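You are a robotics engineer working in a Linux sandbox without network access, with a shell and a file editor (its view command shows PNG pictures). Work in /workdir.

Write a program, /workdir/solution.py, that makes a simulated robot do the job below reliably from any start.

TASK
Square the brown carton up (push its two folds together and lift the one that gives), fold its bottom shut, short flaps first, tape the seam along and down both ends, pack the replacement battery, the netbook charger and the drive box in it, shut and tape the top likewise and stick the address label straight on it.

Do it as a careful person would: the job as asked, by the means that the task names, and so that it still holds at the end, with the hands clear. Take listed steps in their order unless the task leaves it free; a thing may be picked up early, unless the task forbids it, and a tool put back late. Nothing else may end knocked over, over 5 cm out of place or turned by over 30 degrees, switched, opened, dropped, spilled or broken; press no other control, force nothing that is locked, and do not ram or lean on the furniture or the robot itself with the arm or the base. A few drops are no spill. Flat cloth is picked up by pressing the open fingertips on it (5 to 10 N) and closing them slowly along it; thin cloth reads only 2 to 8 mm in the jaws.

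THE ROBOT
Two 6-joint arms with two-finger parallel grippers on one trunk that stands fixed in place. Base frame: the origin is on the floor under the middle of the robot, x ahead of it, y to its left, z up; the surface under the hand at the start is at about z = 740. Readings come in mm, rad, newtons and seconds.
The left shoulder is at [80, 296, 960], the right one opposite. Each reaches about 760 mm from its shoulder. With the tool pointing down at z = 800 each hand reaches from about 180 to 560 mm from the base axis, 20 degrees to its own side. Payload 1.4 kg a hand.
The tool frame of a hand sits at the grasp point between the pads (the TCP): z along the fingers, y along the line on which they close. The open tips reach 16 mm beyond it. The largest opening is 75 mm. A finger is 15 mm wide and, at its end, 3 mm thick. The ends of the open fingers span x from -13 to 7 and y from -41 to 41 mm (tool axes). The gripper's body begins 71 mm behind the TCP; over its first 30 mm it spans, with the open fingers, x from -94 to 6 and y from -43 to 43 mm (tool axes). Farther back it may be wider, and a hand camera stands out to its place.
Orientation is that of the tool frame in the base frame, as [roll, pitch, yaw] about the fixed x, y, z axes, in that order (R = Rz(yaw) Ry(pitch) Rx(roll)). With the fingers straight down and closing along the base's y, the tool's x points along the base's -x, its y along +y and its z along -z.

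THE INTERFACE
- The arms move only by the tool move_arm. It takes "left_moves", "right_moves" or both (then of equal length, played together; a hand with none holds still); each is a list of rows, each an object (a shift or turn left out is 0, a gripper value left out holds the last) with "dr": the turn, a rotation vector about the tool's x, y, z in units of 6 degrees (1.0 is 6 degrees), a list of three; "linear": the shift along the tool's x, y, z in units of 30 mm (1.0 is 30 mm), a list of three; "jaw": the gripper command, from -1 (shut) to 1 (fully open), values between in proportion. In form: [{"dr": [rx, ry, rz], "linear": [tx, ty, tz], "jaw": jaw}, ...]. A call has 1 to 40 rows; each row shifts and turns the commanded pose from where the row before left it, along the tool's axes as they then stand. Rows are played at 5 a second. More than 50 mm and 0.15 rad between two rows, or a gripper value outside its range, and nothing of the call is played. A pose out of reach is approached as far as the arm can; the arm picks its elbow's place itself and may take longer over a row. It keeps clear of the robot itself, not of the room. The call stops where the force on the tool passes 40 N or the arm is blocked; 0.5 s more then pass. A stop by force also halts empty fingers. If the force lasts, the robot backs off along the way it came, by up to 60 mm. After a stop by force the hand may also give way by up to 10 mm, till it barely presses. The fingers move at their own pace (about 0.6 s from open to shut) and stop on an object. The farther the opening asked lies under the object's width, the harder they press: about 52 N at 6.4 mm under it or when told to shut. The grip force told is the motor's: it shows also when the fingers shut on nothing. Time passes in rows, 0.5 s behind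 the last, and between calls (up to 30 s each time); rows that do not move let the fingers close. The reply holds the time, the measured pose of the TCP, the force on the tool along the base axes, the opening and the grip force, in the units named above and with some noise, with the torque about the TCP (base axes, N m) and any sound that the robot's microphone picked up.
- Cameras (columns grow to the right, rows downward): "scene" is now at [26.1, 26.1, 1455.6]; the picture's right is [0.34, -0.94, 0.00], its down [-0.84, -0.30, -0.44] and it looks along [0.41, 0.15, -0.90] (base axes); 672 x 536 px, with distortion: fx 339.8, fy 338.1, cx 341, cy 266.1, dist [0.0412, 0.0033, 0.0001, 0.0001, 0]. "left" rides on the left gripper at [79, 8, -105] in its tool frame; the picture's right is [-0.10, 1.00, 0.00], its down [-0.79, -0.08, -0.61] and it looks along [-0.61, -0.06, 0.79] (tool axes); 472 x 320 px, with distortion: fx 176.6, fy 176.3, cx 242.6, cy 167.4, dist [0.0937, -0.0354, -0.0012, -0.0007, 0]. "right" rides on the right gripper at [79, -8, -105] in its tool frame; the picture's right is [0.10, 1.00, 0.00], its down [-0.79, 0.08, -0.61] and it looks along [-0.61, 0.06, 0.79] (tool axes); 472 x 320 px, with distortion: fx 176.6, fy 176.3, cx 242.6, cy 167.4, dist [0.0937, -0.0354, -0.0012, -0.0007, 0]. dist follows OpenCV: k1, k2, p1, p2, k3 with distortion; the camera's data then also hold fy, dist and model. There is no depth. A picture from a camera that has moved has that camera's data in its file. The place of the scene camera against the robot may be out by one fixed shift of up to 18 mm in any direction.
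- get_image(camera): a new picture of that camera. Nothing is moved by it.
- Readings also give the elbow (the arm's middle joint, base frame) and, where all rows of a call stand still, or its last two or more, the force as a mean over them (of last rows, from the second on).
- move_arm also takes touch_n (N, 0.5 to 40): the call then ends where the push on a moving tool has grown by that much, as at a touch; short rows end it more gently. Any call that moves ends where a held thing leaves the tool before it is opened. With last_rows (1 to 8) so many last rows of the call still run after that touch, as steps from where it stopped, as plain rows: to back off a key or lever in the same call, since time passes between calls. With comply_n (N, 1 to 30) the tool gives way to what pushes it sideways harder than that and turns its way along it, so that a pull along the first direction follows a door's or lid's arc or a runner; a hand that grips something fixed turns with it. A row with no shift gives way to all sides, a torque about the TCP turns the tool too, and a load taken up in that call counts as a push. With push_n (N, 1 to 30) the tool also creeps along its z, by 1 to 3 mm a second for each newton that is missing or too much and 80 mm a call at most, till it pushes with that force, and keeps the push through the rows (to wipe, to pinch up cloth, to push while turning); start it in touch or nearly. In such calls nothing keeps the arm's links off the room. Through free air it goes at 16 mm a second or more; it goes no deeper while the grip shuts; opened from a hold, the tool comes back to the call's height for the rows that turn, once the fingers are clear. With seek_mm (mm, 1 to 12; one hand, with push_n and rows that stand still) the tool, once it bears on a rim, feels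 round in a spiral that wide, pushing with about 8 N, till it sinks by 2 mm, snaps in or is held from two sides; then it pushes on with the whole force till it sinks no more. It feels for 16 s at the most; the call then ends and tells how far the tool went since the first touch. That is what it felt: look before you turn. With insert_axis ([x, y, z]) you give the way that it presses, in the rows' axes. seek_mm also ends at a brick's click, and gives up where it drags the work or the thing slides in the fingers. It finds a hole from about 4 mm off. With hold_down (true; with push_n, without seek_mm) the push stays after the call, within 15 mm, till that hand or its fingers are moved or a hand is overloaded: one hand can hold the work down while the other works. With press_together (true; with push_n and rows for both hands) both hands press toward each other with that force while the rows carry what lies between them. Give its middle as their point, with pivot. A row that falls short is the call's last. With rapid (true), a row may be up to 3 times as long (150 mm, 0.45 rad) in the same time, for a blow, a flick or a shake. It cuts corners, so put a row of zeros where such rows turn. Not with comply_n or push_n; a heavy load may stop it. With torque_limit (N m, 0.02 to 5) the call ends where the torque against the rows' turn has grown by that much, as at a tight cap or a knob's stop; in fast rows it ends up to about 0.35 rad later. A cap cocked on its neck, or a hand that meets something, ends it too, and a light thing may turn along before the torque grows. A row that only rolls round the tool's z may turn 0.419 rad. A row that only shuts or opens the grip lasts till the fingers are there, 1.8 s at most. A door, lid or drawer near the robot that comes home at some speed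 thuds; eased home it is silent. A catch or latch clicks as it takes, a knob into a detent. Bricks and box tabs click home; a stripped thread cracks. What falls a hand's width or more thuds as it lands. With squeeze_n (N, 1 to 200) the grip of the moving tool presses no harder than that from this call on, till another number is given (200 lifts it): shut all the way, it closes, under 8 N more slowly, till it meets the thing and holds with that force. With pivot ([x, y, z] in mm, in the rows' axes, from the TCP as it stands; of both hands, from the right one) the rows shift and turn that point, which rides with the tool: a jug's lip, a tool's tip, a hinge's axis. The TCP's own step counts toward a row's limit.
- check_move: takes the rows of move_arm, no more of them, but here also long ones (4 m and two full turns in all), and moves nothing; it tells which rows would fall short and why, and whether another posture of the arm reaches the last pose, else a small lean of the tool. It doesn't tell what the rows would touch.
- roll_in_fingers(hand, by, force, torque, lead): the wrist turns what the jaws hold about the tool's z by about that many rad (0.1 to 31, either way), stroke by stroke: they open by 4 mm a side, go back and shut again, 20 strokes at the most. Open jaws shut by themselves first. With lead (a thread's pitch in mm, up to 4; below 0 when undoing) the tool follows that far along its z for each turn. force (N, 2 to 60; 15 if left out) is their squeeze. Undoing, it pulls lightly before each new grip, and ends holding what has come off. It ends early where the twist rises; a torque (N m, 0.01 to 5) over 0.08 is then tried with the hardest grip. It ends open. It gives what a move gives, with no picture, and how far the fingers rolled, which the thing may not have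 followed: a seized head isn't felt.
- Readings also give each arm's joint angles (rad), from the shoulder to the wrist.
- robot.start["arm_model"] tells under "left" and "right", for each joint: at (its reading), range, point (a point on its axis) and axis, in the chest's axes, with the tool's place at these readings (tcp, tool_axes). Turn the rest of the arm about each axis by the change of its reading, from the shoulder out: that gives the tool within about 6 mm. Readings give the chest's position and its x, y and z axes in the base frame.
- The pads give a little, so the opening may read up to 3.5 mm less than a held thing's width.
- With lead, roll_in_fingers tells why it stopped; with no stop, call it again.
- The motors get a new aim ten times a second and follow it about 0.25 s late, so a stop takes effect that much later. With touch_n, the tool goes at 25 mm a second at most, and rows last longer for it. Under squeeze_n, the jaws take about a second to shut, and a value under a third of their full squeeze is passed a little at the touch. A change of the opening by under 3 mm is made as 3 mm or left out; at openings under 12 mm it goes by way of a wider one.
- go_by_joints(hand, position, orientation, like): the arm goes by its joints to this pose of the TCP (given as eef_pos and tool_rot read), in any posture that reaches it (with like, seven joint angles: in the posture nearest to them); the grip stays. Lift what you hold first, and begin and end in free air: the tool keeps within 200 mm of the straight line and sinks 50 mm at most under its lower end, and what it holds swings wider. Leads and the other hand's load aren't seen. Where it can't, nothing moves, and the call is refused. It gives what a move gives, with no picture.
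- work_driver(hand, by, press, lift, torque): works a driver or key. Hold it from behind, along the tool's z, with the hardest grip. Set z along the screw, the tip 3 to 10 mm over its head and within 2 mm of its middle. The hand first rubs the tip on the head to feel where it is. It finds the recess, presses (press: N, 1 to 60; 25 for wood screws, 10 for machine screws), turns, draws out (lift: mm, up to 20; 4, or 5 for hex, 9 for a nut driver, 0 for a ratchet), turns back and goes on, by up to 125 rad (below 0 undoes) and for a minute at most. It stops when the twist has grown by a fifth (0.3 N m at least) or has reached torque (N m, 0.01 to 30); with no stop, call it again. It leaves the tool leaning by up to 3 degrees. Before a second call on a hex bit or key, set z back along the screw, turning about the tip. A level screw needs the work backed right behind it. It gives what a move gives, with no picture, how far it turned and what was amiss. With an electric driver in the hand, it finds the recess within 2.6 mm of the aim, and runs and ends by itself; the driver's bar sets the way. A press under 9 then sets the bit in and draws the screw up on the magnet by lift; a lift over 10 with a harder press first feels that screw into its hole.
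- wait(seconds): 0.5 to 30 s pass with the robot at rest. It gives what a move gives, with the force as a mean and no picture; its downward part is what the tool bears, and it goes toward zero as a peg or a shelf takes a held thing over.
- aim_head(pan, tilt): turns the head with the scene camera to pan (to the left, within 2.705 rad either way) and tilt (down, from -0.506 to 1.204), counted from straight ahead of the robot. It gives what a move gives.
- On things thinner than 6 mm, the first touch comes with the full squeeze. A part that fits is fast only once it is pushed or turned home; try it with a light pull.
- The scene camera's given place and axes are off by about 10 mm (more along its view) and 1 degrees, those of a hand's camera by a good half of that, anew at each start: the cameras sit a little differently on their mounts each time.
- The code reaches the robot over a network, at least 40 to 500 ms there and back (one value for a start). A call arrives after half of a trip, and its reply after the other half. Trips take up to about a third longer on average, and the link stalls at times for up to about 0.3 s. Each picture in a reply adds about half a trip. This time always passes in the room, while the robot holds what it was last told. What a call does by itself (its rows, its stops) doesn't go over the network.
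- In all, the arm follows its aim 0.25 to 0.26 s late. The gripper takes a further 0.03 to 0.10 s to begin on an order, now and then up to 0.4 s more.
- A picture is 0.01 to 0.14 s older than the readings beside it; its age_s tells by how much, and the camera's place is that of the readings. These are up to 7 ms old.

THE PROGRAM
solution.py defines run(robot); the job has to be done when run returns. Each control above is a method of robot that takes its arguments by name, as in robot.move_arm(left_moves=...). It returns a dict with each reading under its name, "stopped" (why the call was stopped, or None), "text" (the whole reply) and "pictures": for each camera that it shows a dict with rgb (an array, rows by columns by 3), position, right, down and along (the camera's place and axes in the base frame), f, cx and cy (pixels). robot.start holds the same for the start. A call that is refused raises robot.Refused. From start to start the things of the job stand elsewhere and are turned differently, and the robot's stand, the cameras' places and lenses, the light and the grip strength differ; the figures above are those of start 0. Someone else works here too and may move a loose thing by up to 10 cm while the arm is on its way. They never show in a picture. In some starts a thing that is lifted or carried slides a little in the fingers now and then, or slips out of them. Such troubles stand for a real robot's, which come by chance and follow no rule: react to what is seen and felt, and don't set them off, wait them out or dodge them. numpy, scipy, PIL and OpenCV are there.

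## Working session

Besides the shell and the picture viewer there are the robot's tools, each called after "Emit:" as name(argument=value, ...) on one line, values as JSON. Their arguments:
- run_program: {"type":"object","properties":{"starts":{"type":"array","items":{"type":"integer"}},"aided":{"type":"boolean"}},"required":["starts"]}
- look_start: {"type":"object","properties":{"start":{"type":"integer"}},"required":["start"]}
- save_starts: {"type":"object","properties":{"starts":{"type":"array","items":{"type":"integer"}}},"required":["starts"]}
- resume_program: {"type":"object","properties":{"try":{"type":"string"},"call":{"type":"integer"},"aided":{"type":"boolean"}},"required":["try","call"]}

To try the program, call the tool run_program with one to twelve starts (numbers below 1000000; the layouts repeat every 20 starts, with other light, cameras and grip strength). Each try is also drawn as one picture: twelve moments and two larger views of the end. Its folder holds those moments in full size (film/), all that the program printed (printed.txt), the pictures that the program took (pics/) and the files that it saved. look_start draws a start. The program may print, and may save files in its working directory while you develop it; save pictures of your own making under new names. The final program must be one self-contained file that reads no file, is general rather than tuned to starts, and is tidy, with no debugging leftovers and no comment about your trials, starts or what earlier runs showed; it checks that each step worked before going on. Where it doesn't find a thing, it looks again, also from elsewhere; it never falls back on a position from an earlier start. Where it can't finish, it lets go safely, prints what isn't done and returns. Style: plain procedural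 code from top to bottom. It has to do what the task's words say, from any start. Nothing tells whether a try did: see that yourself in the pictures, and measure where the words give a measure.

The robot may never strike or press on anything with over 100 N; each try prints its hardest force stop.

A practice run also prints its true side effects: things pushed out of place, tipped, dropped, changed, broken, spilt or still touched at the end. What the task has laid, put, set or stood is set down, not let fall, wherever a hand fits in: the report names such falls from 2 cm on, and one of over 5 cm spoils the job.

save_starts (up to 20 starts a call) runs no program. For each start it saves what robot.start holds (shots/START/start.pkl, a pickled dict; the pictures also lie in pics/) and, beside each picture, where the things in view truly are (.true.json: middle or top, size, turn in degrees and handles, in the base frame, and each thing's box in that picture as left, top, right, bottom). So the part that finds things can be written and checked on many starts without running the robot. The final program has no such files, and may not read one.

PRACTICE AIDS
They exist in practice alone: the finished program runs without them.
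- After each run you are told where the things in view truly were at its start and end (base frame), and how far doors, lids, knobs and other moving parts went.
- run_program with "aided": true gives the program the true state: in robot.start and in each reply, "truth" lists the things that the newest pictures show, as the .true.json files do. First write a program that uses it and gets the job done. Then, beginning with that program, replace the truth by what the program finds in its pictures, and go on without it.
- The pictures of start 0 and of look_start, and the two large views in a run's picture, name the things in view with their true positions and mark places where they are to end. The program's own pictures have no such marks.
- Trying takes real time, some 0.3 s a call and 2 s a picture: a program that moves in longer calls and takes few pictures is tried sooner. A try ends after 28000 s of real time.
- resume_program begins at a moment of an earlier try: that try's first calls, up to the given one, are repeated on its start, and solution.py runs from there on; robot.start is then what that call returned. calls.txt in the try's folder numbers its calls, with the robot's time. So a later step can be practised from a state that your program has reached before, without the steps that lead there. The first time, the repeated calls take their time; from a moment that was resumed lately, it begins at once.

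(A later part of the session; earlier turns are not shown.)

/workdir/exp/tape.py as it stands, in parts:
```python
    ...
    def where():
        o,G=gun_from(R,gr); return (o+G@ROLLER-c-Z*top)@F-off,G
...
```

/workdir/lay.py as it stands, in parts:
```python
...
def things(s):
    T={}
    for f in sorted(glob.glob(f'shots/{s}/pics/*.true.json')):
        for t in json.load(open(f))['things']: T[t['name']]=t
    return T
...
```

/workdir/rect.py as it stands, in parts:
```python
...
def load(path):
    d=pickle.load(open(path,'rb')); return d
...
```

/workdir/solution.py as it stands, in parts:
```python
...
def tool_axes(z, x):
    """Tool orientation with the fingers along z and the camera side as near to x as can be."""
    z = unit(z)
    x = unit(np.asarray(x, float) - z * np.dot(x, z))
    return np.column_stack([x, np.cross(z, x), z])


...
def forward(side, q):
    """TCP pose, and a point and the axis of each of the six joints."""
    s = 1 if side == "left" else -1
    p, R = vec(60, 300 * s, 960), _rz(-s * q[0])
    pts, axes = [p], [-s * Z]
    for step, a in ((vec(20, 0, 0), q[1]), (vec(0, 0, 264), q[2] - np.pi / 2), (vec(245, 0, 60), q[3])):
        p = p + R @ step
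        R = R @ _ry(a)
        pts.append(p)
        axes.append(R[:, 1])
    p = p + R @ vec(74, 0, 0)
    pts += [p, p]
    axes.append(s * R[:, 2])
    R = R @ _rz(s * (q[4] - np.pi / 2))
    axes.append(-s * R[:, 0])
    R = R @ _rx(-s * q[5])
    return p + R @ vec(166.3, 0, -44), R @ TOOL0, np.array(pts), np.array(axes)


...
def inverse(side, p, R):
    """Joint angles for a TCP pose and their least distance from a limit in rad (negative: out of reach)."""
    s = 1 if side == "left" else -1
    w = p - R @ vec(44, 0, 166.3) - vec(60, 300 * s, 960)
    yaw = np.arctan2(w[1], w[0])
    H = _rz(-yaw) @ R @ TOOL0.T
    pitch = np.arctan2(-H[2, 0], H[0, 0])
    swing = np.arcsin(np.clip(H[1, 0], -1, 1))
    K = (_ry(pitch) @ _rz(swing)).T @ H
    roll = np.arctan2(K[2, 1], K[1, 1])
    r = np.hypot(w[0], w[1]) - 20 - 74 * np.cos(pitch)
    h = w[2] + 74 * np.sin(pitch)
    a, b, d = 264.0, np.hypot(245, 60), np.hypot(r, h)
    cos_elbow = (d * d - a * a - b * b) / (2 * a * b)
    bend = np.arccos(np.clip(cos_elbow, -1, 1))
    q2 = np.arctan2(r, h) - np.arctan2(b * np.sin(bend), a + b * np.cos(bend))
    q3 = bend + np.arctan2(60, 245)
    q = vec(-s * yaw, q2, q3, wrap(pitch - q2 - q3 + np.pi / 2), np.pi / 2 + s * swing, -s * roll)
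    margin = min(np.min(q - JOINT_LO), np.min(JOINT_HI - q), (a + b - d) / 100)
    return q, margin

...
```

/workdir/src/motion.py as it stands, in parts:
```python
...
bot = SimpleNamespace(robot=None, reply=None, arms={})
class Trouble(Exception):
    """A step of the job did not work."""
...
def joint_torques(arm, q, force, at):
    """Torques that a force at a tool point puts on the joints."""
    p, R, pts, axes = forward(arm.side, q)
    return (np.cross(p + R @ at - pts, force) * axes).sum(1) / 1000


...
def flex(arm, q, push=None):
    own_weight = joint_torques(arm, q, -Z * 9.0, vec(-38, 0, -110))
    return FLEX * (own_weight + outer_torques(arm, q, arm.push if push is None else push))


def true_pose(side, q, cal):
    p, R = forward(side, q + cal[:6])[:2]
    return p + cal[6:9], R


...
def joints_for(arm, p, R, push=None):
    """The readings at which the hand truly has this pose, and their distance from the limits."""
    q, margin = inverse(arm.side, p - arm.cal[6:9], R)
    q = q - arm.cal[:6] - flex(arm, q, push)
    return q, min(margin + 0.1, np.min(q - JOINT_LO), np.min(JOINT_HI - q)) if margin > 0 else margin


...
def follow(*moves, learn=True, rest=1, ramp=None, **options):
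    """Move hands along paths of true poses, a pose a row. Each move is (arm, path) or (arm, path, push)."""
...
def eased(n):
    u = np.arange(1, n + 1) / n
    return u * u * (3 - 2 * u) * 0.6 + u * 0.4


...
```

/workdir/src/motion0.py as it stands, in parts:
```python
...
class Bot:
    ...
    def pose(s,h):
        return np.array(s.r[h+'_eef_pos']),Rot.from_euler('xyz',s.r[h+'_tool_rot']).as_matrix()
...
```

```bash
cd /workdir && cat exp/fold.py exp/gun.py exp/tape.py exp/e34.py exp/e35.py exp/e36.py scan8.py off.py
```

```text
TOOLS=[tool_axes(turn(Z,az)@turn(Y,-tilt)@-Z,turn(Z,az)@turn(Y,-tilt)@turn(Z,roll)@X) for tilt in (0,15,30,45,60,72)
       for az in (range(0,360,30 if tilt<40 else 20) if tilt else (0,)) for roll in range(0,360,30)]
SHANK=np.r_[2:6,8:20]
def ranked(arm,spots,cost,jaw=0,at=TIP,keep=25,tools=TOOLS):
    """spots: (tip position, thin boxes that only the fingertips may touch)"""
    out=[]
    for T in tools:
        k=cost(T)
        if k>30: continue
        e=30; bodies=[]
        for p,boxes in spots:
            q,m=joints_for(arm,p-T@at,T); e=min(e,np.degrees(m)*1.5)
            if e<0: break
            b=body(arm,q,jaw); bodies.append(b); g=gaps(b); g[:12]=gaps(b[:12],skip=('carton',)); e=min(e,g.min())
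            for box in boxes: e=min(e,10+3*box_gap(b[SHANK],box).min(),box_gap(b[20:],box).min())
            if e<0: break
        else: out.append((e-k,T,bodies,e))
    return sorted(out,key=lambda o:-o[0])[:keep]
def best_pair(A,B):
    best=(-999,)
    for a in A:
        for b in B:
            if a[0]+b[0]+min(a[0],b[0])>best[0]:
                gap=min((ball_gap(p,q)+12*(np.arange(len(p))<12)).min() for p,q in zip(a[2],b[2]))
                s=a[0]+b[0]+min(a[0],b[0])+3*min(gap-45,0)
                if s>best[0]: best=(s,a,b,gap)
    print('  pair',[(round(o[3]),round(o[0]),(o[1][:,2]*10).round(),(o[1][:,0]*10).round()) for o in best[1:3]],round(best[3]))
    return best[1][1],best[2][1]
def flap_axes(inw,th): return Z*np.cos(np.radians(th))+inw*np.sin(np.radians(th)),inw*np.cos(np.radians(th))-Z*np.sin(np.radians(th))
def flap_box(hinge,inw,th,half):
    a,n=flap_axes(inw,th); return hinge+a*35,np.column_stack([a,np.cross(n,a),n]),vec(35,half,1.5)
def fold_pair(L,R,c,out,zh,long,top,torque,hold,offs=0):
    """out: outward direction of the left hand's flap"""
    side=np.cross(Z,out); side=side*np.sign(side[1]) if long else side
    half,reach=(110,71.5) if long else (68,111.5)
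    S=[(L,-out,c+out*reach+Z*zh,side*offs),(R,out,c-out*reach+Z*zh,-side*offs)]
    def tip_at(inw,hinge,off,th):
        a,n=flap_axes(inw,th); return hinge+off+a*np.interp(th,[0,90,135],[58,46 if long else 50,54])-n*4
    fixed=[] if long else [flap_box(c+s*side*71.5+Z*(zh+4),-s*side,0,110) for s in (1,-1)]
    C=np.column_stack([out,np.cross(Z,out),Z]); room['carton']=[(c+Z*(zh+740)/2,C,vec(reach,half+3,(zh-740)/2))]
    lists=[]
    for a,inw,hinge,off in S:
        spots=[(tip_at(inw,hinge,off,th),fixed+[flap_box(h,i,max(th,0),half) for _,i,h,_ in S]) for th in (-20,0,45,90,min(top,135))[:5-long]]
        if not long: room.pop('carton',0)
        lists.append(ranked(a,spots,lambda T:12*np.linalg.norm(T[:,2]-unit(inw*.6-Z))))
    Ts=best_pair(*lists)
    room['carton']=[(c+Z*(zh+72+740)/2,C,vec(reach,half+3,(zh+72-740)/2))]
    for (a,inw,hinge,off),T in zip(S,Ts):
        a.jaw=0; travel(a,(tip_at(inw,hinge,off,-25)-T@TIP,T))
    settle(L,R)
    def sweep(ths,f):
        return follow(*[(a,[(tip_at(inw,hinge,off,th)-T@TIP,T) for th in ths],flap_axes(inw,ths[-1])[1]*f*torque/0.05) for (a,inw,hinge,off),T in zip(S,Ts)],learn=False,rest=0)
    sweep(np.linspace(-25,0,5)[1:],0); last=0
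    for th in list(range(10,top-4,10))+[top,top]:
        moves=[]
        for (a,inw,hinge,off),T in zip(S,Ts):
            n0,n1=flap_axes(inw,last)[1],flap_axes(inw,th)[1]; f=felt(a); model=[torque/0.05*min(t/45,1) for t in (last,th)]
            f=turn(np.cross(Z,inw),th-last)@(0.75*f+0.25*n0*model[0])+n1*(model[1]-model[0]); f=f*min(1,14/np.linalg.norm(f))
            moves.append((a,[(tip_at(inw,hinge,off,t)-T@TIP,T) for t in np.linspace(last,th,4)[1:]],f))
        follow(*moves,learn=False); last=th
        print(th,angles(),*[x for a in (L,R) for x in (felt(a),(pose_of(a)[0]-a.goal[0]).round())])
    call('wait',seconds=hold); cshow('held')
    sweep(np.linspace(top,top-60,7)[1:],0); sweep(np.linspace(top-60,top-75,3)[1:],0)
    follow(*[(a,line(a.goal,(a.goal[0]-inw*40-a.goal[1][:,2]*60,a.goal[1]))) for a,inw,_,_ in S],learn=False); cshow('off')
def flap_tip(hinge,inw,th,r=50):
    a,n=flap_axes(inw,th); return hinge+a*r-n*4
def fold_long(L,R,c,out,zh):
    half,reach=110,71.5
    S={'left':(L,-out,c+out*reach+Z*zh),'right':(R,out,c-out*reach+Z*zh)}
    C=np.column_stack([out,np.cross(Z,out),Z]); room['carton']=[(c+Z*(zh+740)/2,C,vec(reach,half+3,(zh-740)/2))]
    lists=[]
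    for k,(a,inw,hinge) in S.items():
        up=[flap_box(h,i,0,half) for _,i,h in S.values()]; opp=up[k=='left']
        fold=[(flap_tip(hinge,inw,th),[opp,flap_box(hinge,inw,max(th,0),half)]) for th in (-20,0,90)]
        anvil=[(hinge-inw*4-Z*12,up)]*3
        lists.append(ranked(a,fold+anvil if k=='left' else anvil+fold,lambda T:14*np.linalg.norm(T[:,2]-unit(inw-Z*.8))))
    Ts=dict(zip(SIDES,best_pair(*lists)))
    room['carton']=[(c+Z*(zh+72+740)/2,C,vec(reach,half+3,(zh+72-740)/2))]
    def at(a,p): return p-Ts[a.side]@TIP,Ts[a.side]
    for a,inw,hinge in S.values():
        a.jaw=0; travel(a,at(a,flap_tip(hinge,inw,-20)))
    for ka,kb in (SIDES,SIDES[::-1]):
        (a,inw,hinge),(b,_,hb)=S[ka],S[kb]; back=at(b,hb+inw*4-Z*12)
        follow((a,line(a.goal,at(a,flap_tip(hinge,inw,-20)),10)),(b,line(b.goal,at(b,hb+inw*18-Z*12),10))); settle(L,R)
        follow((a,line(a.goal,at(a,flap_tip(hinge,inw,0)),6)),(b,line(b.goal,back,6))); last=0
        for th in (5,10,15,20,25,30,37,45,55,65,75,85,92,92):
            n0,n1=flap_axes(inw,last)[1],flap_axes(inw,th)[1]; model=[np.interp(t,[0,18,30,90],[0,8,7,7]) for t in (last,th)]
            f=turn(np.cross(Z,inw),th-last)@(0.75*felt(a)+0.25*n0*model[0])+n1*(model[1]-model[0]); f=f*min(1,14/np.linalg.norm(f))
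            follow((a,[at(a,flap_tip(hinge,inw,t)) for t in np.linspace(last,th,3)[1:]],f),(b,[back]*2,-inw*(f@inw)),learn=False); last=th
            cc,CC=cpose(); print(th,angles(),(cc-c)[:2].round(),(CC[:2,0]*100).round(),felt(a),(pose_of(a)[0]-a.goal[0]).round(),felt(b),(pose_of(b)[0]-b.goal[0]).round())
        call('wait',seconds=20)
        follow((a,[at(a,flap_tip(hinge,inw,t)) for t in np.linspace(85,25,7)],0*Z),(b,[back]*7,0*Z),learn=False)
        follow((a,line(a.goal,at(a,flap_tip(hinge,inw,-20)),10)),(b,line(b.goal,at(b,hb+inw*18-Z*12),10)),learn=False); cshow('off')
    follow(*[(a,line(a.goal,(a.goal[0]-a.goal[1][:,2]*60,a.goal[1]))) for a,inw,_ in S.values()])
def drag_by_flap(a,c,inw,zh,c1,deg):
    p=c-inw*71.5+Z*(zh+48); M=turn(Z,deg); p1=c1+M@(p-c); best=(-999,)
    for s in (1,-1):
        for k in (-.5,-.25,0,.25,.5):
            T=tool_axes(-Z+np.cross(Z,inw)*k,s*np.cross(Z,inw)); e=min(ease_of(a,P,touching=('carton',),jaw=30) for P in ((p,T),(p+Z*50,T),(p1,M@T),(p1+Z*50,M@T)))
            if e>best[0]: best=(e,T)
    T=best[1]; a.jaw=40; travel(a,(p+Z*50,T)); settle(a); go(a,p,step=8); settle(a); set_jaw(a,0,squeeze_n=20); print('pinch',best[0],a.width)
    follow((a,[(c+(c1-c)*k+turn(Z,deg*k)@(p-c)+Z*2,turn(Z,deg*k)@T) for k in eased(14)])); settle(a); set_jaw(a,40); go(a,p1+Z*55,step=10); cshow('dragged')
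ROLLER=vec(142,-50,0); GCOM=vec(20,0,0)
def grip(beta,camside,gx=-55):
    z=vec(np.sin(np.radians(beta)),0,-np.cos(np.radians(beta)))
    return vec(gx,-17.5,0),tool_axes(z,camside*X)
def hand_for(o,G,gr): return o+G@gr[0],G@gr[1]
def gun_from(arm,gr):
    p,R=pose_of(arm); G=R@gr[1].T; return p-G@gr[0],G
def roller_pose(r,s,eps):
    e=np.radians(eps); gx=-(np.cos(e)*s+np.sin(e)*Z); gz=np.cross(Z,s); G=np.column_stack([gx,np.cross(gz,gx),gz])
    return r-G@ROLLER,G
def take(R,gr):
    g,G=gunframe(); p,T=hand_for(g,G,gr); R.jaw=50
    follow((R,swing(R,R.goal,(p-T[:,2]*70,T)))); settle(R); go(R,p,step=10); settle(R); set_jaw(R,0)
    R.load=(4.5,gr[1].T@(GCOM-gr[0]))
def put(R,gr,o,G):
    p,T=hand_for(o,G,gr)
    go(R,R.goal[0]+Z*25,step=8); go(R,p+Z*25,T); settle(R); go(R,p,step=6); R.load=None; go(R,p,learn=False); set_jaw(R,50); go(R,p-T[:,2]*80)
def regrasp(R):
    g,G=gunframe(); g1=grip(0,-1,-60); take(R,g1)
    G2=turn(Z,50); put(R,g1,g+G@vec(35,9,0)-G2@vec(35,9,0),G2)
    call('get_image',camera='right'); print(DBG.T['red tape gun'])
    gr=grip(30,1); g,G=gunframe(); p,T=hand_for(g,G,gr)
    follow((R,swing(R,R.goal,(p-T[:,2]*70+Z*30,T))))
    take(R,gr); brief(R); print(R.width,DBG.T['red tape gun'])
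    go(R,R.goal[0]+Z*150,step=12)
    return gr
GUN_BALLS=np.array([(x,-17.5,0,18) for x in range(-140,-20,22)]+[(35+28*np.cos(a),9+28*np.sin(a),0,36) for a in np.arange(6)*np.pi/3]+[(105,-20,z,18) for z in(-15,15)]+[(142,-50,z,13) for z in(-17,0,17)],float)
def hold_gun(R,gr):
    R.holds=np.c_[(GUN_BALLS[:,:3]-gr[0])@gr[1],GUN_BALLS[:,3]]; room.pop('red tape gun',None)
def take(R,gr,g=None,G=None):
    if g is None: g,G=gunframe()
    p,T=hand_for(g,G,gr); R.jaw=50; room.pop('red tape gun',None)
    room['gun']=[(g+G@vec(35,9,0),G,vec(54,54,29)),(g+G@vec(-90,-17,0),G,vec(66,11,15)),(g+G@vec(120,-35,0),G,vec(35,27,29))]
    travel(R,(p-T[:,2]*60,T)); settle(R); go(R,p,step=10); settle(R); set_jaw(R,0,squeeze_n=200); room.pop('gun')
    R.load=(4.5,gr[1].T@(GCOM-gr[0])); print('took',R.width)
def regrasp(R,gr):
    call('get_image',camera='scene'); g,G=gunframe(); g1=grip(0,-1,-60); take(R,g1)
    G2=turn(Z,50); g2=g+G@vec(35,9,0)-G2@vec(35,9,0); put(R,g1,g2,G2)
    call('get_image',camera='right')
    if not hasattr(DBG,'dry'): g2,G2=gunframe()
    take(R,gr,g2,G2); hold_gun(R,gr); go(R,R.goal[0]+Z*120,step=12)
def hold_pose(c,s,top,along,dz=0):
    T=tool_axes(-Z-s*0.75,s); return c+s*along+Z*(top+dz)-T@vec(-6,0,16),T
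def hold_flaps(a,c,s,top,along=55):
    a.jaw=50; travel(a,hold_pose(c,s,top,along,55)); settle(a); a.jaw=30
    follow((a,line(a.goal,hold_pose(c,s,top,along),6),-Z*16),ramp=50,learn=False); follow((a,[a.goal]*2,-Z*17),learn=False)
def taper(R,gr,c,s,top):
    R.point=gr[1].T@(ROLLER-gr[0]); n=np.cross(Z,s)
    P=lambda a,z,e: hand_for(*roller_pose(c+s*a+Z*(top+z),s,e),gr)
    st=[None]
    def mv(a,z,e,fa=0,fz=0,step=5,tag=''):
        k0=st[0]; k1=vec(a,z,e); st[0]=k1
        m=int(np.ceil(max(np.linalg.norm((k1-k0)[:2])/step,abs(k1-k0)[2]/2.5,2)))
        follow((R,[P(*(k0+(k1-k0)*i/m)) for i in range(1,m+1)],s*fa+Z*fz),learn=False)
        o,G=gun_from(R,gr); r=o+G@ROLLER-c-Z*top; f=felt(R); call('get_image',camera='scene'); cc,CC=cpose()
        print(DBG.n,tag,(a,z,e),'at',vec(r@s,r@n,r[2]).round(),'e%.0f'%np.degrees(np.arcsin(-G[2,0])),'f',vec(f@s,f@n,f[2]).round(),'c',vec((cc-c)@s,(cc-c)@n,cc[2]).round(),angles())
    return P,st,mv
def taper(R,gr,c,s,top,off):
    R.point=gr[1].T@(ROLLER-gr[0]); n=np.cross(Z,s); F=np.column_stack([s,n,Z])
    P=lambda a,z,e: hand_for(*roller_pose(c+s*a+Z*(top+z)+F@off,s,e),gr)
    st=[None]
    def where():
        o,G=gun_from(R,gr); return (o+G@ROLLER-c-Z*top)@F-off,G
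    def mv(a,z,e,fa=0,fz=0,step=5,learn=False):
        k0=st[0]; k1=vec(a,z,e); st[0]=k1
        m=int(np.ceil(max(np.linalg.norm((k1-k0)[:2])/step,abs(k1-k0)[2]/2.5,2)))
        follow((R,[P(*(k0+(k1-k0)*i/m)) for i in range(1,m+1)],s*fa+Z*fz),learn=learn,rest=2)
        r,G=where(); f=felt(R); call('get_image',camera='scene'); cc,CC=cpose()
        print(DBG.n,(a,z,e),'at',r.round(),'e%.0f'%np.degrees(np.arcsin(-G[2,0])),'f',(f@F).round(),'c',((cc-c)@F).round(),angles().replace('lw:87',''))
        return r
    return P,st,mv
def run(robot):
    L,R,_=restore(robot,'040_start3/ck_c'); gr=grip(30,1)
    c,u,w=cframe(); c[2]=0; s=-u; top=904; room['carton']=[(c+Z*842,np.column_stack([u,w,Z]),vec(113,73,102))]
    park(L); regrasp(R,gr); checkpoint('a')
    P,st,mv=taper(R,gr,c,s,top)
    travel(R,P(-150,-50,78)); settle(R); st[0]=vec(-150,-50,78)
    hold_flaps(L,c,s,top); cshow('held'); brief(L); snap('left','l0'); checkpoint('b')
    c,u,w=cframe(); c[2]=0; s=-u; P,st,mv=taper(R,gr,c,s,top); st[0]=vec(-150,-50,78)
    mv(-128,-50,78); mv(-124,-50,78,7); mv(-124,-25,75,7,2); mv(-124,0,72,7,3); mv(-121,8,70,6,-3); mv(-112,12,68,3,-10); mv(-80,12,66,3,-13); snap('left','l1'); snap('scene','s1')
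    L.jaw=30; go(L,L.goal[0]+Z*40+s*30,push=0*Z,learn=False); go(L,L.goal[0]+Z*20+s*90,learn=False); mv(-60,12,65,3,-13); snap('left','l2'); checkpoint('c',c=c,s=s)
    print([n for n in DBG.T if 'carton' not in n])
def run(robot):
    L,R,_=restore(robot,'041_start3/ck_b'); gr=grip(30,1); top=904
    c,u,w=cframe(); c[2]=0; s=-u; off=vec(0,10,0); P,st,mv=taper(R,gr,c,s,top,off); st[0]=vec(-150,-50,78)
    mv(-138,-52,78,learn=True); settle(R); mv(-128,-52,78,1); r=mv(-128,-52,78,4); off[0]+=r[0]+125
    mv(-125,-35,76,4,1); mv(-125,-15,74,3,1); mv(-125,-8,73,0,1); mv(-124,14,72,0,1); mv(-110,15,70,1,0); snap('left','l0')
    mv(-108,12,70,1,-5); mv(-100,12,69,1,-12); mv(-70,12,66,1,-12); mv(-55,12,65,1,-12); snap('left','l1'); checkpoint('a',c=c,s=s,off=off)
    L.jaw=30; go(L,L.goal[0]+Z*40+s*30,push=0*Z,learn=False); go(L,L.goal[0]+Z*20+s*90,learn=False); snap('left','l2'); park(L)
    mv(0,12,57,1,-12); mv(50,12,50,1,-12); mv(90,12,44,1,-11); mv(102,12,43,1,-1); checkpoint('b',c=c,s=s,off=off); snap('scene','s1')
    mv(124,12,42,1,0); mv(126,-10,42,0,-1); mv(125,-30,44,-1,-1); mv(125,-48,45,-1,-1); snap('scene','s2'); checkpoint('c',c=c,s=s,off=off)
    mv(125,-50,52,-1,-1); mv(125,-50,62,0,-2);  mv(135,-55,72,0,-2); mv(165,-50,72,0,0); snap('scene','s3'); checkpoint('d')
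def run(robot):
    L,R,_=restore(robot,'042_start3/ck_d'); c,u,w=cframe(); s=-u; c[2]=0
    snap('scene','s0'); print(1)
    go(R,R.goal[0]+Z*40+s*20,step=8); go(R,R.goal[0]+Z*90,step=8); snap('scene','s1'); print(2)
    R.point=TIP; park(R); snap('scene','s2'); print(3)
    look(L,c+s*270+Z*980,c+s*110+Z*880,'l0',lift=0.45)
    park(L); R.holds=()
    look(L,c+s*0+w*20+Z*1130,c+Z*900,'l1',lift=0.45)
exec(open('off.py').read()); exec(open('exp/gun.py').read())
K=[(125,-45,44),(-125,-45,72),(-125,12,68),(0,12,58),(125,12,44)]
arm=R; arm.jaw=22; PARK=body(L,vec(-1.3,0,1.25,1.2,np.pi/2,0))
def ev(xc,yc,az,gr,floor):
    s=turn(Z,az)@X; c=vec(xc,yc,0); m=60; why=''
    for top in (835,905):
        for i,k in enumerate(K):
            q,mm=joints_for(arm,*hand_for(*roller_pose(c+s*k[0]+Z*(top+k[1]),s,k[2]),gr)); mm=np.degrees(mm)*1.5
            if mm<m: m=mm; why='j%d'%i
            if m<floor: return m,why
            b=body(arm,q); g=min(box_gap(b,CHEST).min(),box_gap(b,NECK).min(),ball_gap(b,PARK).min()-25)
            if g<m: m=g; why='t%d'%i
    return m,why
G=[]
for beta in (0,15,30,45):
    gr=grip(beta,1,-50); hold_gun(arm,gr); G.append((beta,gr,arm.holds))
for xc in (300,340,380,420,460):
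    print('x',xc)
    for yc in (-200,-120,-40,40,120):
        res=[]
        for az in range(45,166,15):
            best=(-9,)
            for beta,gr,arm.holds in G:
                m,why=ev(xc,yc,az,gr,best[0]); best=max(best,(round(m),beta,why))
            if best[0]>3: res.append('%d:%d(b%d %s)'%((az,)+best))
        if res: print('   y',yc,*res)
for f in ('kin','motion','room'): exec(open(f'/workdir/src/{f}.py').read())
np.set_printoptions(precision=1,suppress=True,linewidth=170)
bot.arms={s:SimpleNamespace(side=s,bias=np.zeros(6),drive=np.zeros(6),cal=np.zeros(15),load=None,holds=(),push=np.zeros(3),point=TIP,jaw=40.,q=vec(-0.95,0,1.25,1.2,np.pi/2,0)) for s in SIDES}
L,R=bot.arms['left'],bot.arms['right']
```

View /workdir/start0/pics/000_scene.png

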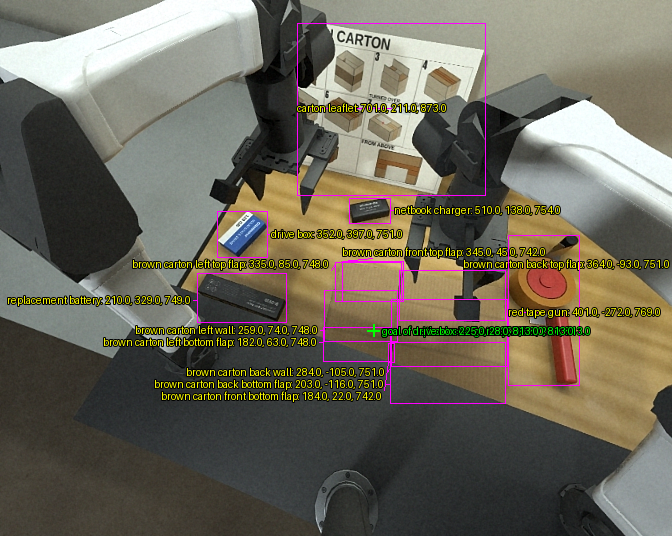

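```bash
cd /workdir && cat lay.py && python3 - <<'E'
exec(open('lay.py').read())
for s in range(20):
    T=things(s)
    def f(n): 
        t=T.get(n); 
        return '%4d %4d %4d'%(t['centre'][0],t['centre'][1],t['yaw']) if t and 'centre' in t else '   -    -    -'
    print('%2d'%s,'C',f('brown carton'),'|G',f('red tape gun'),'|Lb',f([n for n in T if 'label' in n and 'feed' not in n][0]) if any('label' in n for n in T) else '','|B',f('replacement battery'),'|Ch',f('netbook charger'),'|D',f('drive box'),'|Lf',f('carton leaflet'))
print(set(n for s in range(20) for n in things(s)))
E
```

```text
import json,glob,pickle,numpy as np,cv2
def things(s):
    T={}
    for f in sorted(glob.glob(f'shots/{s}/pics/*.true.json')):
        for t in json.load(open(f))['things']: T[t['name']]=t
    return T
def rect(c,sx,sy,yaw):
    a=np.radians(yaw); u=np.array([np.cos(a),np.sin(a)]); v=np.array([-u[1],u[0]])
    return np.array([c[:2]+i*u*sx/2+j*v*sy/2 for i,j in((1,1),(1,-1),(-1,-1),(-1,1))])
def shapes(s):
    T=things(s); S={}
    for n,t in T.items():
        if 'size' not in t or 'centre' not in t: continue
        c=np.array(t['centre']); a=np.radians(t['yaw']); u=np.array([np.cos(a),np.sin(a),0])
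        if n=='brown carton': S[n]=rect(c+u*70,360,233,t['yaw'])
        else: S[n]=rect(c,t['size'][0],t['size'][1],t['yaw'])
    return T,S
if __name__=='__main__':
    k=.22; tiles=[]
    for s in range(20):
        T,S=shapes(s); im=np.full((int(800*k),int(1250*k),3),255,np.uint8)
        px=lambda p:np.int32(np.round(np.c_[(550-p[:,1])*k,(850-p[:,0])*k]))
        for x in range(100,900,100): cv2.polylines(im,[px(np.array([[x,550],[x,-700]]))],0,(230,230,230))
        for y in range(-600,600,100): cv2.polylines(im,[px(np.array([[0,y],[900,y]]))],0,(230,230,230) if y else (170,170,170))
        for n,p in S.items():
            col={'brown carton':(30,100,160),'red tape gun':(0,0,255),'drive box':(255,0,0),'label feeder':(0,140,0),'address label':(0,200,0)}.get(n,(0,0,0) if n in('replacement battery','netbook charger') else (200,0,200))
            cv2.polylines(im,[px(p)],1,col,1)
        cv2.putText(im,str(s),(2,12),0,.45,(0,0,0)); im[-1]=im[:,-1]=0; tiles.append(im)
    cv2.imwrite('tmp/m.png',np.vstack([np.hstack(tiles[i:i+5]) for i in range(0,20,5)]))
 0 C  264   34  -82 |G  401 -272   11 |Lb  607  -85 -101 |B  210  329   90 |Ch  510  138  -58 |D  352  397  164 |Lf  701  211  -87
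 1 C  499   41  -82 |G    -    -    - |Lb  715 -131  -69 |B  592  375  123 |Ch  398  332  -49 |D  472  218   -6 |Lf    -    -    -
 2 C  312  -74  -90 |G    -    -    - |Lb  514 -215  -71 |B  327  268  -34 |Ch  259  147  160 |D  487  159  113 |Lf  708   96  -90
 3 C  420  -30  -90 |G  464 -406   10 |Lb  650 -190  -90 |B  490  289  -27 |Ch  488  151   -9 |D  614   28  123 |Lf    -    -    -
 4 C  258  -77  -65 |G    -    -    - |Lb  578 -246  -94 |B  287  257 -142 |Ch  301  116 -121 |D  479  121  -20 |Lf  709   70  -90
 5 C  390   -6 -105 |G  469 -430   -4 |Lb  544 -154 -105 |B  387  358  150 |Ch  255  175  107 |D  561  193   71 |Lf    -    -    -
 6 C  403 -139  -86 |G  488 -522   16 |Lb  612 -298 -111 |B  514  214 -147 |Ch  635  -60  -18 |D  589   70   74 |Lf    -    -    -
 7 C  362 -119  -90 |G  493 -474   17 |Lb  672 -232 -109 |B  343  239   -1 |Ch  376   96 -121 |D  497   57   52 |Lf  725   79  -91
 8 C    -    -    - |G  395 -389   19 |Lb  574 -155 -109 |B  404  261    4 |Ch  545  170   39 |D  316  173  -10 |Lf  709  170  -90
 9 C  289  -14  -73 |G  494 -459    4 |Lb  616 -285  -80 |B  461  287   60 |Ch  324  166 -153 |D  512  -49   77 |Lf    -    -    -
10 C  390   67  -78 |G  541 -311  -10 |Lb  601  -10  -78 |B  450  335  -80 |Ch  314  295  126 |D  581  272 -164 |Lf    -    -    -
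11 C  479 -156  -94 |G  517 -503    7 |Lb  663 -297  -96 |B  404  262  -84 |Ch  456   55  -30 |D  546  187  164 |Lf    -    -    -
12 C  286   38 -103 |G  364 -343   -2 |Lb  524 -120 -107 |B  292  344  177 |Ch  341  240 -108 |D  503   83   93 |Lf    -    -    -
13 C  249  105  -74 |G  460 -357    2 |Lb  506 -178  -98 |B  371  323  168 |Ch  498   48  109 |D  516  206  175 |Lf    -    -    -
14 C  320   70  -90 |G  364 -306   10 |Lb  550  -90  -90 |B  511  298 -144 |Ch  235  308  162 |D  510  169 -165 |Lf    -    -    -
15 C  450  -11  -76 |G  438 -338   11 |Lb  698 -142  -93 |B  418  206 -160 |Ch  306  412  -66 |D  632   93   71 |Lf    -    -    -
16 C  353  -77  -89 |G    -    -    - |Lb  652 -252 -109 |B  551  205 -134 |Ch  356  208  -80 |D  559 -105 -162 |Lf    -    -    -
17 C  370  -80  -90 |G  414 -456   10 |Lb  600 -240  -90 |B  327  221  169 |Ch  532 -115  102 |D  537  171  152 |Lf    -    -    -
18 C  379 -128  -85 |G    -    -    - |Lb  668 -279 -112 |B  358  147  107 |Ch  515   52 -170 |D  621  -40  -24 |Lf    -    -    -
19 C  392 -122  -81 |G  431 -497   11 |Lb  567 -260  -86 |B  401  237  -82 |Ch  274  152  131 |D  547   57  140 |Lf    -    -    -
{'brown carton back wall', 'netbook charger', 'brown carton back bottom flap', 'brown carton front bottom flap', 'replacement battery', 'brown carton back top flap', 'brown carton inside', 'brown carton front top flap', 'brown carton left bottom flap', 'carton leaflet', 'label feeder', 'brown carton', 'drive box', 'brown carton left wall', 'address label', 'brown carton left top flap', 'red tape gun'}
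```

```bash
cd /workdir && python3 lay.py && python3 - <<'E'
exec(open('lay.py').read())
T=things(3)
for n in ('label feeder','address label','brown carton inside','replacement battery'): print(T[n])
import json
print(json.load(open('shots/3/pics/000_scene.true.json')).keys())
E
```

```text
{'name': 'label feeder', 'centre': [676.0, -190.0, 777.0], 'size': [120.0, 118.0, 75.0], 'yaw': -90.0, 'tilt': 0, 'foot_top_z': [740.0, 815.0], 'box': [396, 217, 410, 236]}
{'name': 'address label', 'centre': [650.0, -190.0, 815.0], 'size': [76.0, 114.0, 0.0], 'yaw': -90.0, 'tilt': 0, 'foot_top_z': [814.0, 816.0]}
{'name': 'brown carton inside', 'top': [380.0, -30.0, 813.0], 'size': [208.0, 128.0], 'yaw': -90.0}
{'name': 'replacement battery', 'centre': [490.0, 289.0, 749.0], 'size': [188.0, 46.0, 18.0], 'yaw': -27.0, 'tilt': 0, 'foot_top_z': [740.0, 758.0], 'box': [210, 257, 268, 306]}
dict_keys(['time_s', 'things'])
```

View /workdir/tmp/m.png

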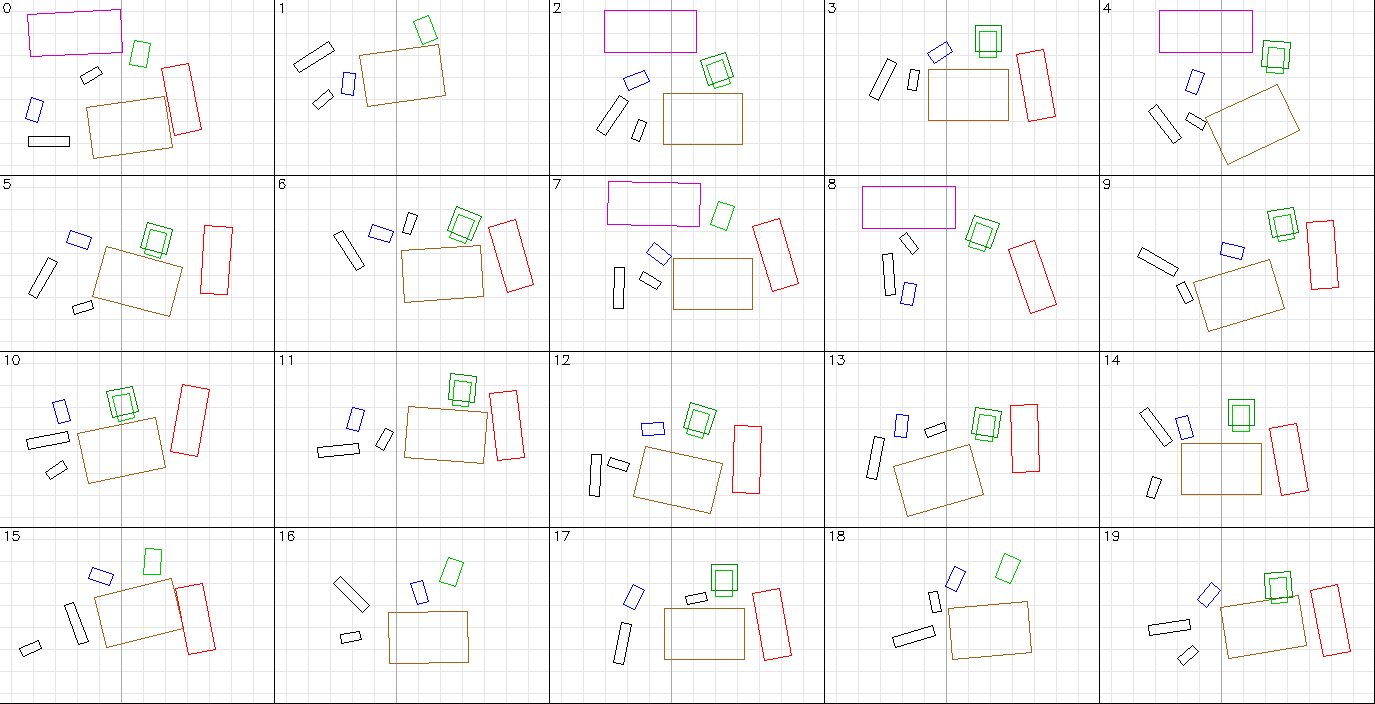

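```bash
cd /workdir && cp -r src src_old && cat > src/kin.py <<'E'
from types import SimpleNamespace

import cv2
import numpy as np
from scipy.ndimage import map_coordinates
from scipy.optimize import least_squares
from scipy.spatial.transform import Rotation as Rot

# ---------------------------------------------------------------- geometry and the arms' kinematics
# Lengths are in mm. A pose is (position, axes). Most functions also take stacks of their arguments.

X, Y, Z = np.eye(3)
SIDES = ("left", "right")
JOINT_LO = np.array([-2.583, -1.536, 0.035, -1.536, 0.035, -2.059])
JOINT_HI = np.array([3.019, 2.059, 3.054, 1.536, 3.107, 2.059])
TOOL0 = np.array([[0., 0, 1], [0, 1, 0], [-1, 0, 0]])


def vec(*a):
    return np.array(a, float)


def size(v):
    return np.linalg.norm(v, axis=-1)


def unit(v):
    return np.asarray(v, float) / size(v)[..., None]


def turn(axis, deg):
    v = unit(axis) * np.radians(deg)[..., None]
    return Rot.from_rotvec(v.reshape(-1, 3)).as_matrix().reshape(v.shape + (3,))


def rotvec(R):
    return Rot.from_matrix(R).as_rotvec()


def back(R):
    return np.swapaxes(R, -1, -2)


def apply(R, v):
    return (R @ np.asarray(v, float)[..., None])[..., 0]


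def axes_of(*columns):
    return np.stack(np.broadcast_arrays(*columns), -1)


def tool_axes(z, x):
    """Tool orientation with the fingers along z and the camera side as near to x as can be."""
    z = unit(z)
    x = unit(x - z * (x * z).sum(-1, keepdims=True))
    return axes_of(x, np.cross(z, x), z)


def about(k, angle):
    """Rotation about the k-th axis, by an angle in rad."""
    i, j = (k + 1) % 3, (k + 2) % 3
    R = np.zeros(np.shape(angle) + (3, 3))
    R[..., k, k], R[..., i, i], R[..., j, i] = 1, np.cos(angle), np.sin(angle)
    R[..., j, j], R[..., i, j] = R[..., i, i], -R[..., j, i]
    return R


def wrap(a):
    return (a + np.pi) % (2 * np.pi) - np.pi


def forward(side, q):
    """TCP pose, and a point and the axis of each of the six joints."""
    s, q = 1 if side == "left" else -1, np.moveaxis(q, -1, 0)
    R = about(2, -s * q[0])
    p = vec(60, 300 * s, 960) + 0 * R[..., 0]
    pts, axes = [p], [-s * R[..., 2]]
    for step, a in ((vec(20, 0, 0), q[1]), (vec(0, 0, 264), q[2] - np.pi / 2), (vec(245, 0, 60), q[3])):
        p, R = p + R @ step, R @ about(1, a)
        pts.append(p)
        axes.append(R[..., 1])
    p = p + R @ vec(74, 0, 0)
    axes.append(s * R[..., 2])
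    R = R @ about(2, s * (q[4] - np.pi / 2))
    axes.append(-s * R[..., 0])
    R = R @ about(0, -s * q[5])
    return p + R @ vec(166.3, 0, -44), R @ TOOL0, np.stack(pts + [p, p], -2), np.stack(axes, -2)


def inverse(side, p, R):
    """Joint angles for a TCP pose and their least distance from a limit in rad (negative: out of reach)."""
    s = 1 if side == "left" else -1
    wx, wy, wz = np.moveaxis(p - R @ vec(44, 0, 166.3) - vec(60, 300 * s, 960), -1, 0)
    yaw = np.arctan2(wy, wx)
    H = about(2, -yaw) @ R @ TOOL0.T
    pitch = np.arctan2(-H[..., 2, 0], H[..., 0, 0])
    swing = np.arcsin(np.clip(H[..., 1, 0], -1, 1))
    K = back(about(1, pitch) @ about(2, swing)) @ H
    roll = np.arctan2(K[..., 2, 1], K[..., 1, 1])
    r, h = np.hypot(wx, wy) - 20 - 74 * np.cos(pitch), wz + 74 * np.sin(pitch)
    a, b, d = 264.0, np.hypot(245, 60), np.hypot(r, h)
    bend = np.arccos(np.clip((d * d - a * a - b * b) / (2 * a * b), -1, 1))
    q2 = np.arctan2(r, h) - np.arctan2(b * np.sin(bend), a + b * np.cos(bend))
    q3 = bend + np.arctan2(60, 245)
    q = np.stack([-s * yaw, q2, q3, wrap(pitch - q2 - q3 + np.pi / 2), np.pi / 2 + s * swing, -s * roll], -1)
    return q, np.minimum(np.minimum(q - JOINT_LO, JOINT_HI - q).min(-1), (a + b - d) / 100)
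E
python3 - <<'E'
import re
s=open('/workdir/src/motion.py').read()
s=s.replace('''    return (np.cross(p + R @ at - pts, force) * axes).sum(1) / 1000''','''    return (np.cross((p + R @ at)[..., None, :] - pts, force) * axes).sum(-1) / 1000''')
s=s.replace('''    return q, min(margin + 0.1, np.min(q - JOINT_LO), np.min(JOINT_HI - q)) if margin > 0 else margin''','''    return q, np.minimum(np.where(margin > 0, margin + 0.1, margin), np.minimum(q - JOINT_LO, JOINT_HI - q).min(-1))''')
open('/workdir/src/motion.py','w').write(s)
E
cat > src/room.py <<'E'

# ---------------------------------------------------------------- keeping clear of things

TABLE = 740.0
HAND = np.array([(-12, 22, -86, 26), (-12, -22, -86, 26), (-72, 22, -86, 26), (-72, -22, -86, 26), (-44, 0, -125, 36),
                 (20, 0, -128, 10), (48, 0, -124, 10), (86, 0, -114, 21)], float)     # balls: tool x, y, z, radius
FINGER = np.array([(-3, 2, 10, 6), (-5, 3, -3, 8), (-10, 5, -20, 12), (-16, 8, -38, 16), (-10, 14, -58, 17),
                   (-40, 10, -60, 15)], float)
CHEST = (vec(0, 0, 700), np.eye(3), vec(160, 425, 200))
NECK = (vec(0, 0, 1200), np.eye(3), vec(45, 45, 300))
NOBODY = np.array([[0, 0, -999, 1.0]])
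room = {}       # name: list of boxes, each (middle, axes, half sizes)


def with_radii(middles, radii):
    return np.concatenate([middles, np.broadcast_to(np.asarray(radii)[:, None], middles.shape[:-1] + (1,))], -1)


def body(arm, q, jaw=None):
    """Balls that cover the fingers (the first twelve), what they hold, the hand and the arm."""
    p, R, pts, axes = forward(arm.side, q + arm.cal[:6])
    finger = FINGER + vec(0, (arm.jaw if jaw is None else jaw) / 2, 0, 0)
    hand = np.vstack([finger, finger * vec(1, -1, 1, 1), np.reshape(arm.holds, (-1, 4)), HAND])
    shoulder, elbow, wrist, knuckle = (pts[..., i, :] for i in (1, 2, 3, 4))
    along = (245 * (wrist - elbow) + 60 * np.cross(axes[..., 2, :], wrist - elbow)) / (245 ** 2 + 60 ** 2)
    links = [knuckle, knuckle + axes[..., 4, :] * (50 if arm.side == "left" else -50), elbow]
    links += [wrist - along * d for d in range(0, 251, 50)] + [elbow + (shoulder - elbow) * u for u in (0.25, 0.5)]
    middles = np.concatenate([p[..., None, :] + hand[:, :3] @ back(R), np.stack(links, -2)], -2) + arm.cal[6:9]
    return with_radii(middles, np.r_[hand[:, 3], 40, 36, 55, [42] * 6, 45, 45])


def box_gap(balls, box):
    d = np.abs((balls[..., :3] - box[0]) @ box[1]) - box[2]
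    return size(np.maximum(d, 0)) + np.minimum(d.max(-1), 0) - balls[..., 3]


def ball_gap(a, b):
    """Each of the balls a's distance from the nearest of the balls b."""
    square = (a[..., :3] ** 2).sum(-1)[..., None] + (b[..., :3] ** 2).sum(-1)[..., None, :] - 2 * a[..., :3] @ back(b[..., :3])
    return (np.sqrt(np.maximum(square, 0)) - b[..., None, :, 3]).min(-1) - a[..., 3]


def other(arm):
    return bot.arms["right" if arm.side == "left" else "left"]


def gaps(balls, partner=NOBODY, skip=()):
    """Each ball's distance from the table, the things on it, the trunk and the other arm."""
    gap = np.minimum(np.minimum(box_gap(balls, CHEST), box_gap(balls, NECK)), ball_gap(balls, partner) - 25)
    if "table" not in skip:
        gap = np.minimum(gap, balls[..., 2] - balls[..., 3] - TABLE)
    for name, boxes in room.items():
        for box in boxes if name not in skip else ():
            gap = np.minimum(gap, box_gap(balls, box))
    return gap


def ease_of(arm, pose, touching=(), partner=None, jaw=None):
    """How comfortable poses are: the least of their clearance in mm and their joints' room.

    The fingers and what they hold may be at the things named in touching."""
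    q, margin = joints_for(arm, *pose)
    ease = np.array(np.degrees(margin) * 1.5 - 50 * (margin < 0))
    balls = body(arm, q[margin >= 0], jaw)
    partner = body(other(arm), other(arm).q) if partner is None else partner
    near = 12 + len(arm.holds)
    gap = np.minimum(gaps(balls[:, :near], partner, touching).min(-1), gaps(balls[:, near:], partner).min(-1))
    ease[margin >= 0] = np.minimum(ease[margin >= 0], gap)
    return ease[()]


def joint_steps(vias, step):
    """Joint angles along straight legs from via to via, about step rad apart."""
    legs = []
    for a, b in zip(vias, vias[1:]):
        length = np.abs((b - a) * vec(1.5, 1.5, 1.2, 1, 1, 0.7)).max()
        legs.append(a + (b - a) * eased(int(np.ceil(length / step)) + 1)[:, None])
    return np.vstack(legs)


def route(arm, goal, want=30.0):
    """Joint angles along a way to the goal angles that keeps clear, or None."""
    start = joints_for(arm, *arm.goal)[0]
    partner = body(other(arm), other(arm).q)
    ends = [(q, gaps(body(arm, q), partner)) for q in (start, goal)]
    chance, up = np.random.default_rng(0), vec(0, -0.3, -0.1, 0.1, 0, 0)
    lowest = np.maximum(JOINT_LO + 0.1, vec(-9, -9, 0.45, -9, -9, -9))
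    least, best = np.inf, None
    for trial in range(600):
        if trial == 0:
            vias = []
        elif trial < 8:
            vias = [(start + goal) / 2 + up * trial / 2] if trial % 2 else [start + up * trial / 3, goal + up * trial / 3]
        elif trial % 3 == 2 and len(best) > 2:
            vias = [q + chance.normal(0, 0.12, 6) for q in best[1:-1]]
        else:
            vias = [start + (goal - start) * u + up * chance.uniform(0, 2) + chance.normal(0, min(0.15 + trial / 400, 0.7), 6)
                    for u in ((0.5,), (0.15, 0.85))[trial % 2]]
        vias = [start] + [np.clip(q, lowest, JOINT_HI - 0.1) for q in vias] + [goal]
        qs = joint_steps(vias, 0.09)
        allowed = np.minimum(*[gap - 3 + 25 * np.abs(qs - q).max(1)[:, None] for q, gap in ends])
        lack = (np.minimum(allowed, want) - gaps(body(arm, qs), partner)).max()
        if lack < least:
            least, best = lack, vias
        if least <= trial / 25 and least < want - 8:
            return joint_steps(best, 0.085)
    return None


def travel(arm, pose, **options):
    """Take a hand through free air to a pose."""
    goal, margin = joints_for(arm, *pose)
    qs = route(arm, goal) if margin > 0 else None
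    if qs is None:
        raise Trouble("the %s arm finds no free way" % arm.side)
    path = list(zip(*true_pose(arm.side, qs + flex(arm, qs), arm.cal)))
    stopped = follow((arm, path, np.zeros(3)), **options)
    if stopped:
        raise Trouble("the %s arm was stopped on its way: %s" % (arm.side, stopped))


def park(arm):
    q = vec(-0.95, 0.0, 1.25, 1.2, np.pi / 2, 0)
    travel(arm, true_pose(arm.side, q, arm.cal))
E
python3 - <<'E'
import numpy as np,time
A={};B={}
for G,d in ((A,'src_old'),(B,'src')):
    exec(open('/workdir/off.py').read().replace('/src/','/%s/'%d).replace("exec(open(f'/workdir/%s/{f}.py').read())"%d,"exec(open(f'/workdir/%s/{f}.py').read(),globals())"%d),G)
rng=np.random.default_rng(0); Q=np.array([-.3,.2,1.3,1,1.5,0])+rng.normal(0,.4,(2000,6))
for side in ('left','right'):
    a,b=A['bot'].arms[side],B['bot'].arms[side]
    P=B['forward'](side,Q)
    t=time.time(); e=B['ease_of'](b,P[:2]); t=time.time()-t
    eo=np.array([A['ease_of'](a,A['forward'](side,q)[:2]) for q in Q[:200]])
    ok=eo>0; print(t,np.abs(e[:200]-eo)[ok].max(),np.abs(A['body'](a,Q[0])-B['body'](b,Q[0])).max(),B['ease_of'](b,B['forward'](side,Q[0])[:2]),eo[0])
E
```

```text
0.06992745399475098 0.0 2.2737367544323206e-13 42.933179665228565 42.933179665228565
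0.04646110534667969 0.0 2.2737367544323206e-13 42.933179665228565 42.933179665228565
```

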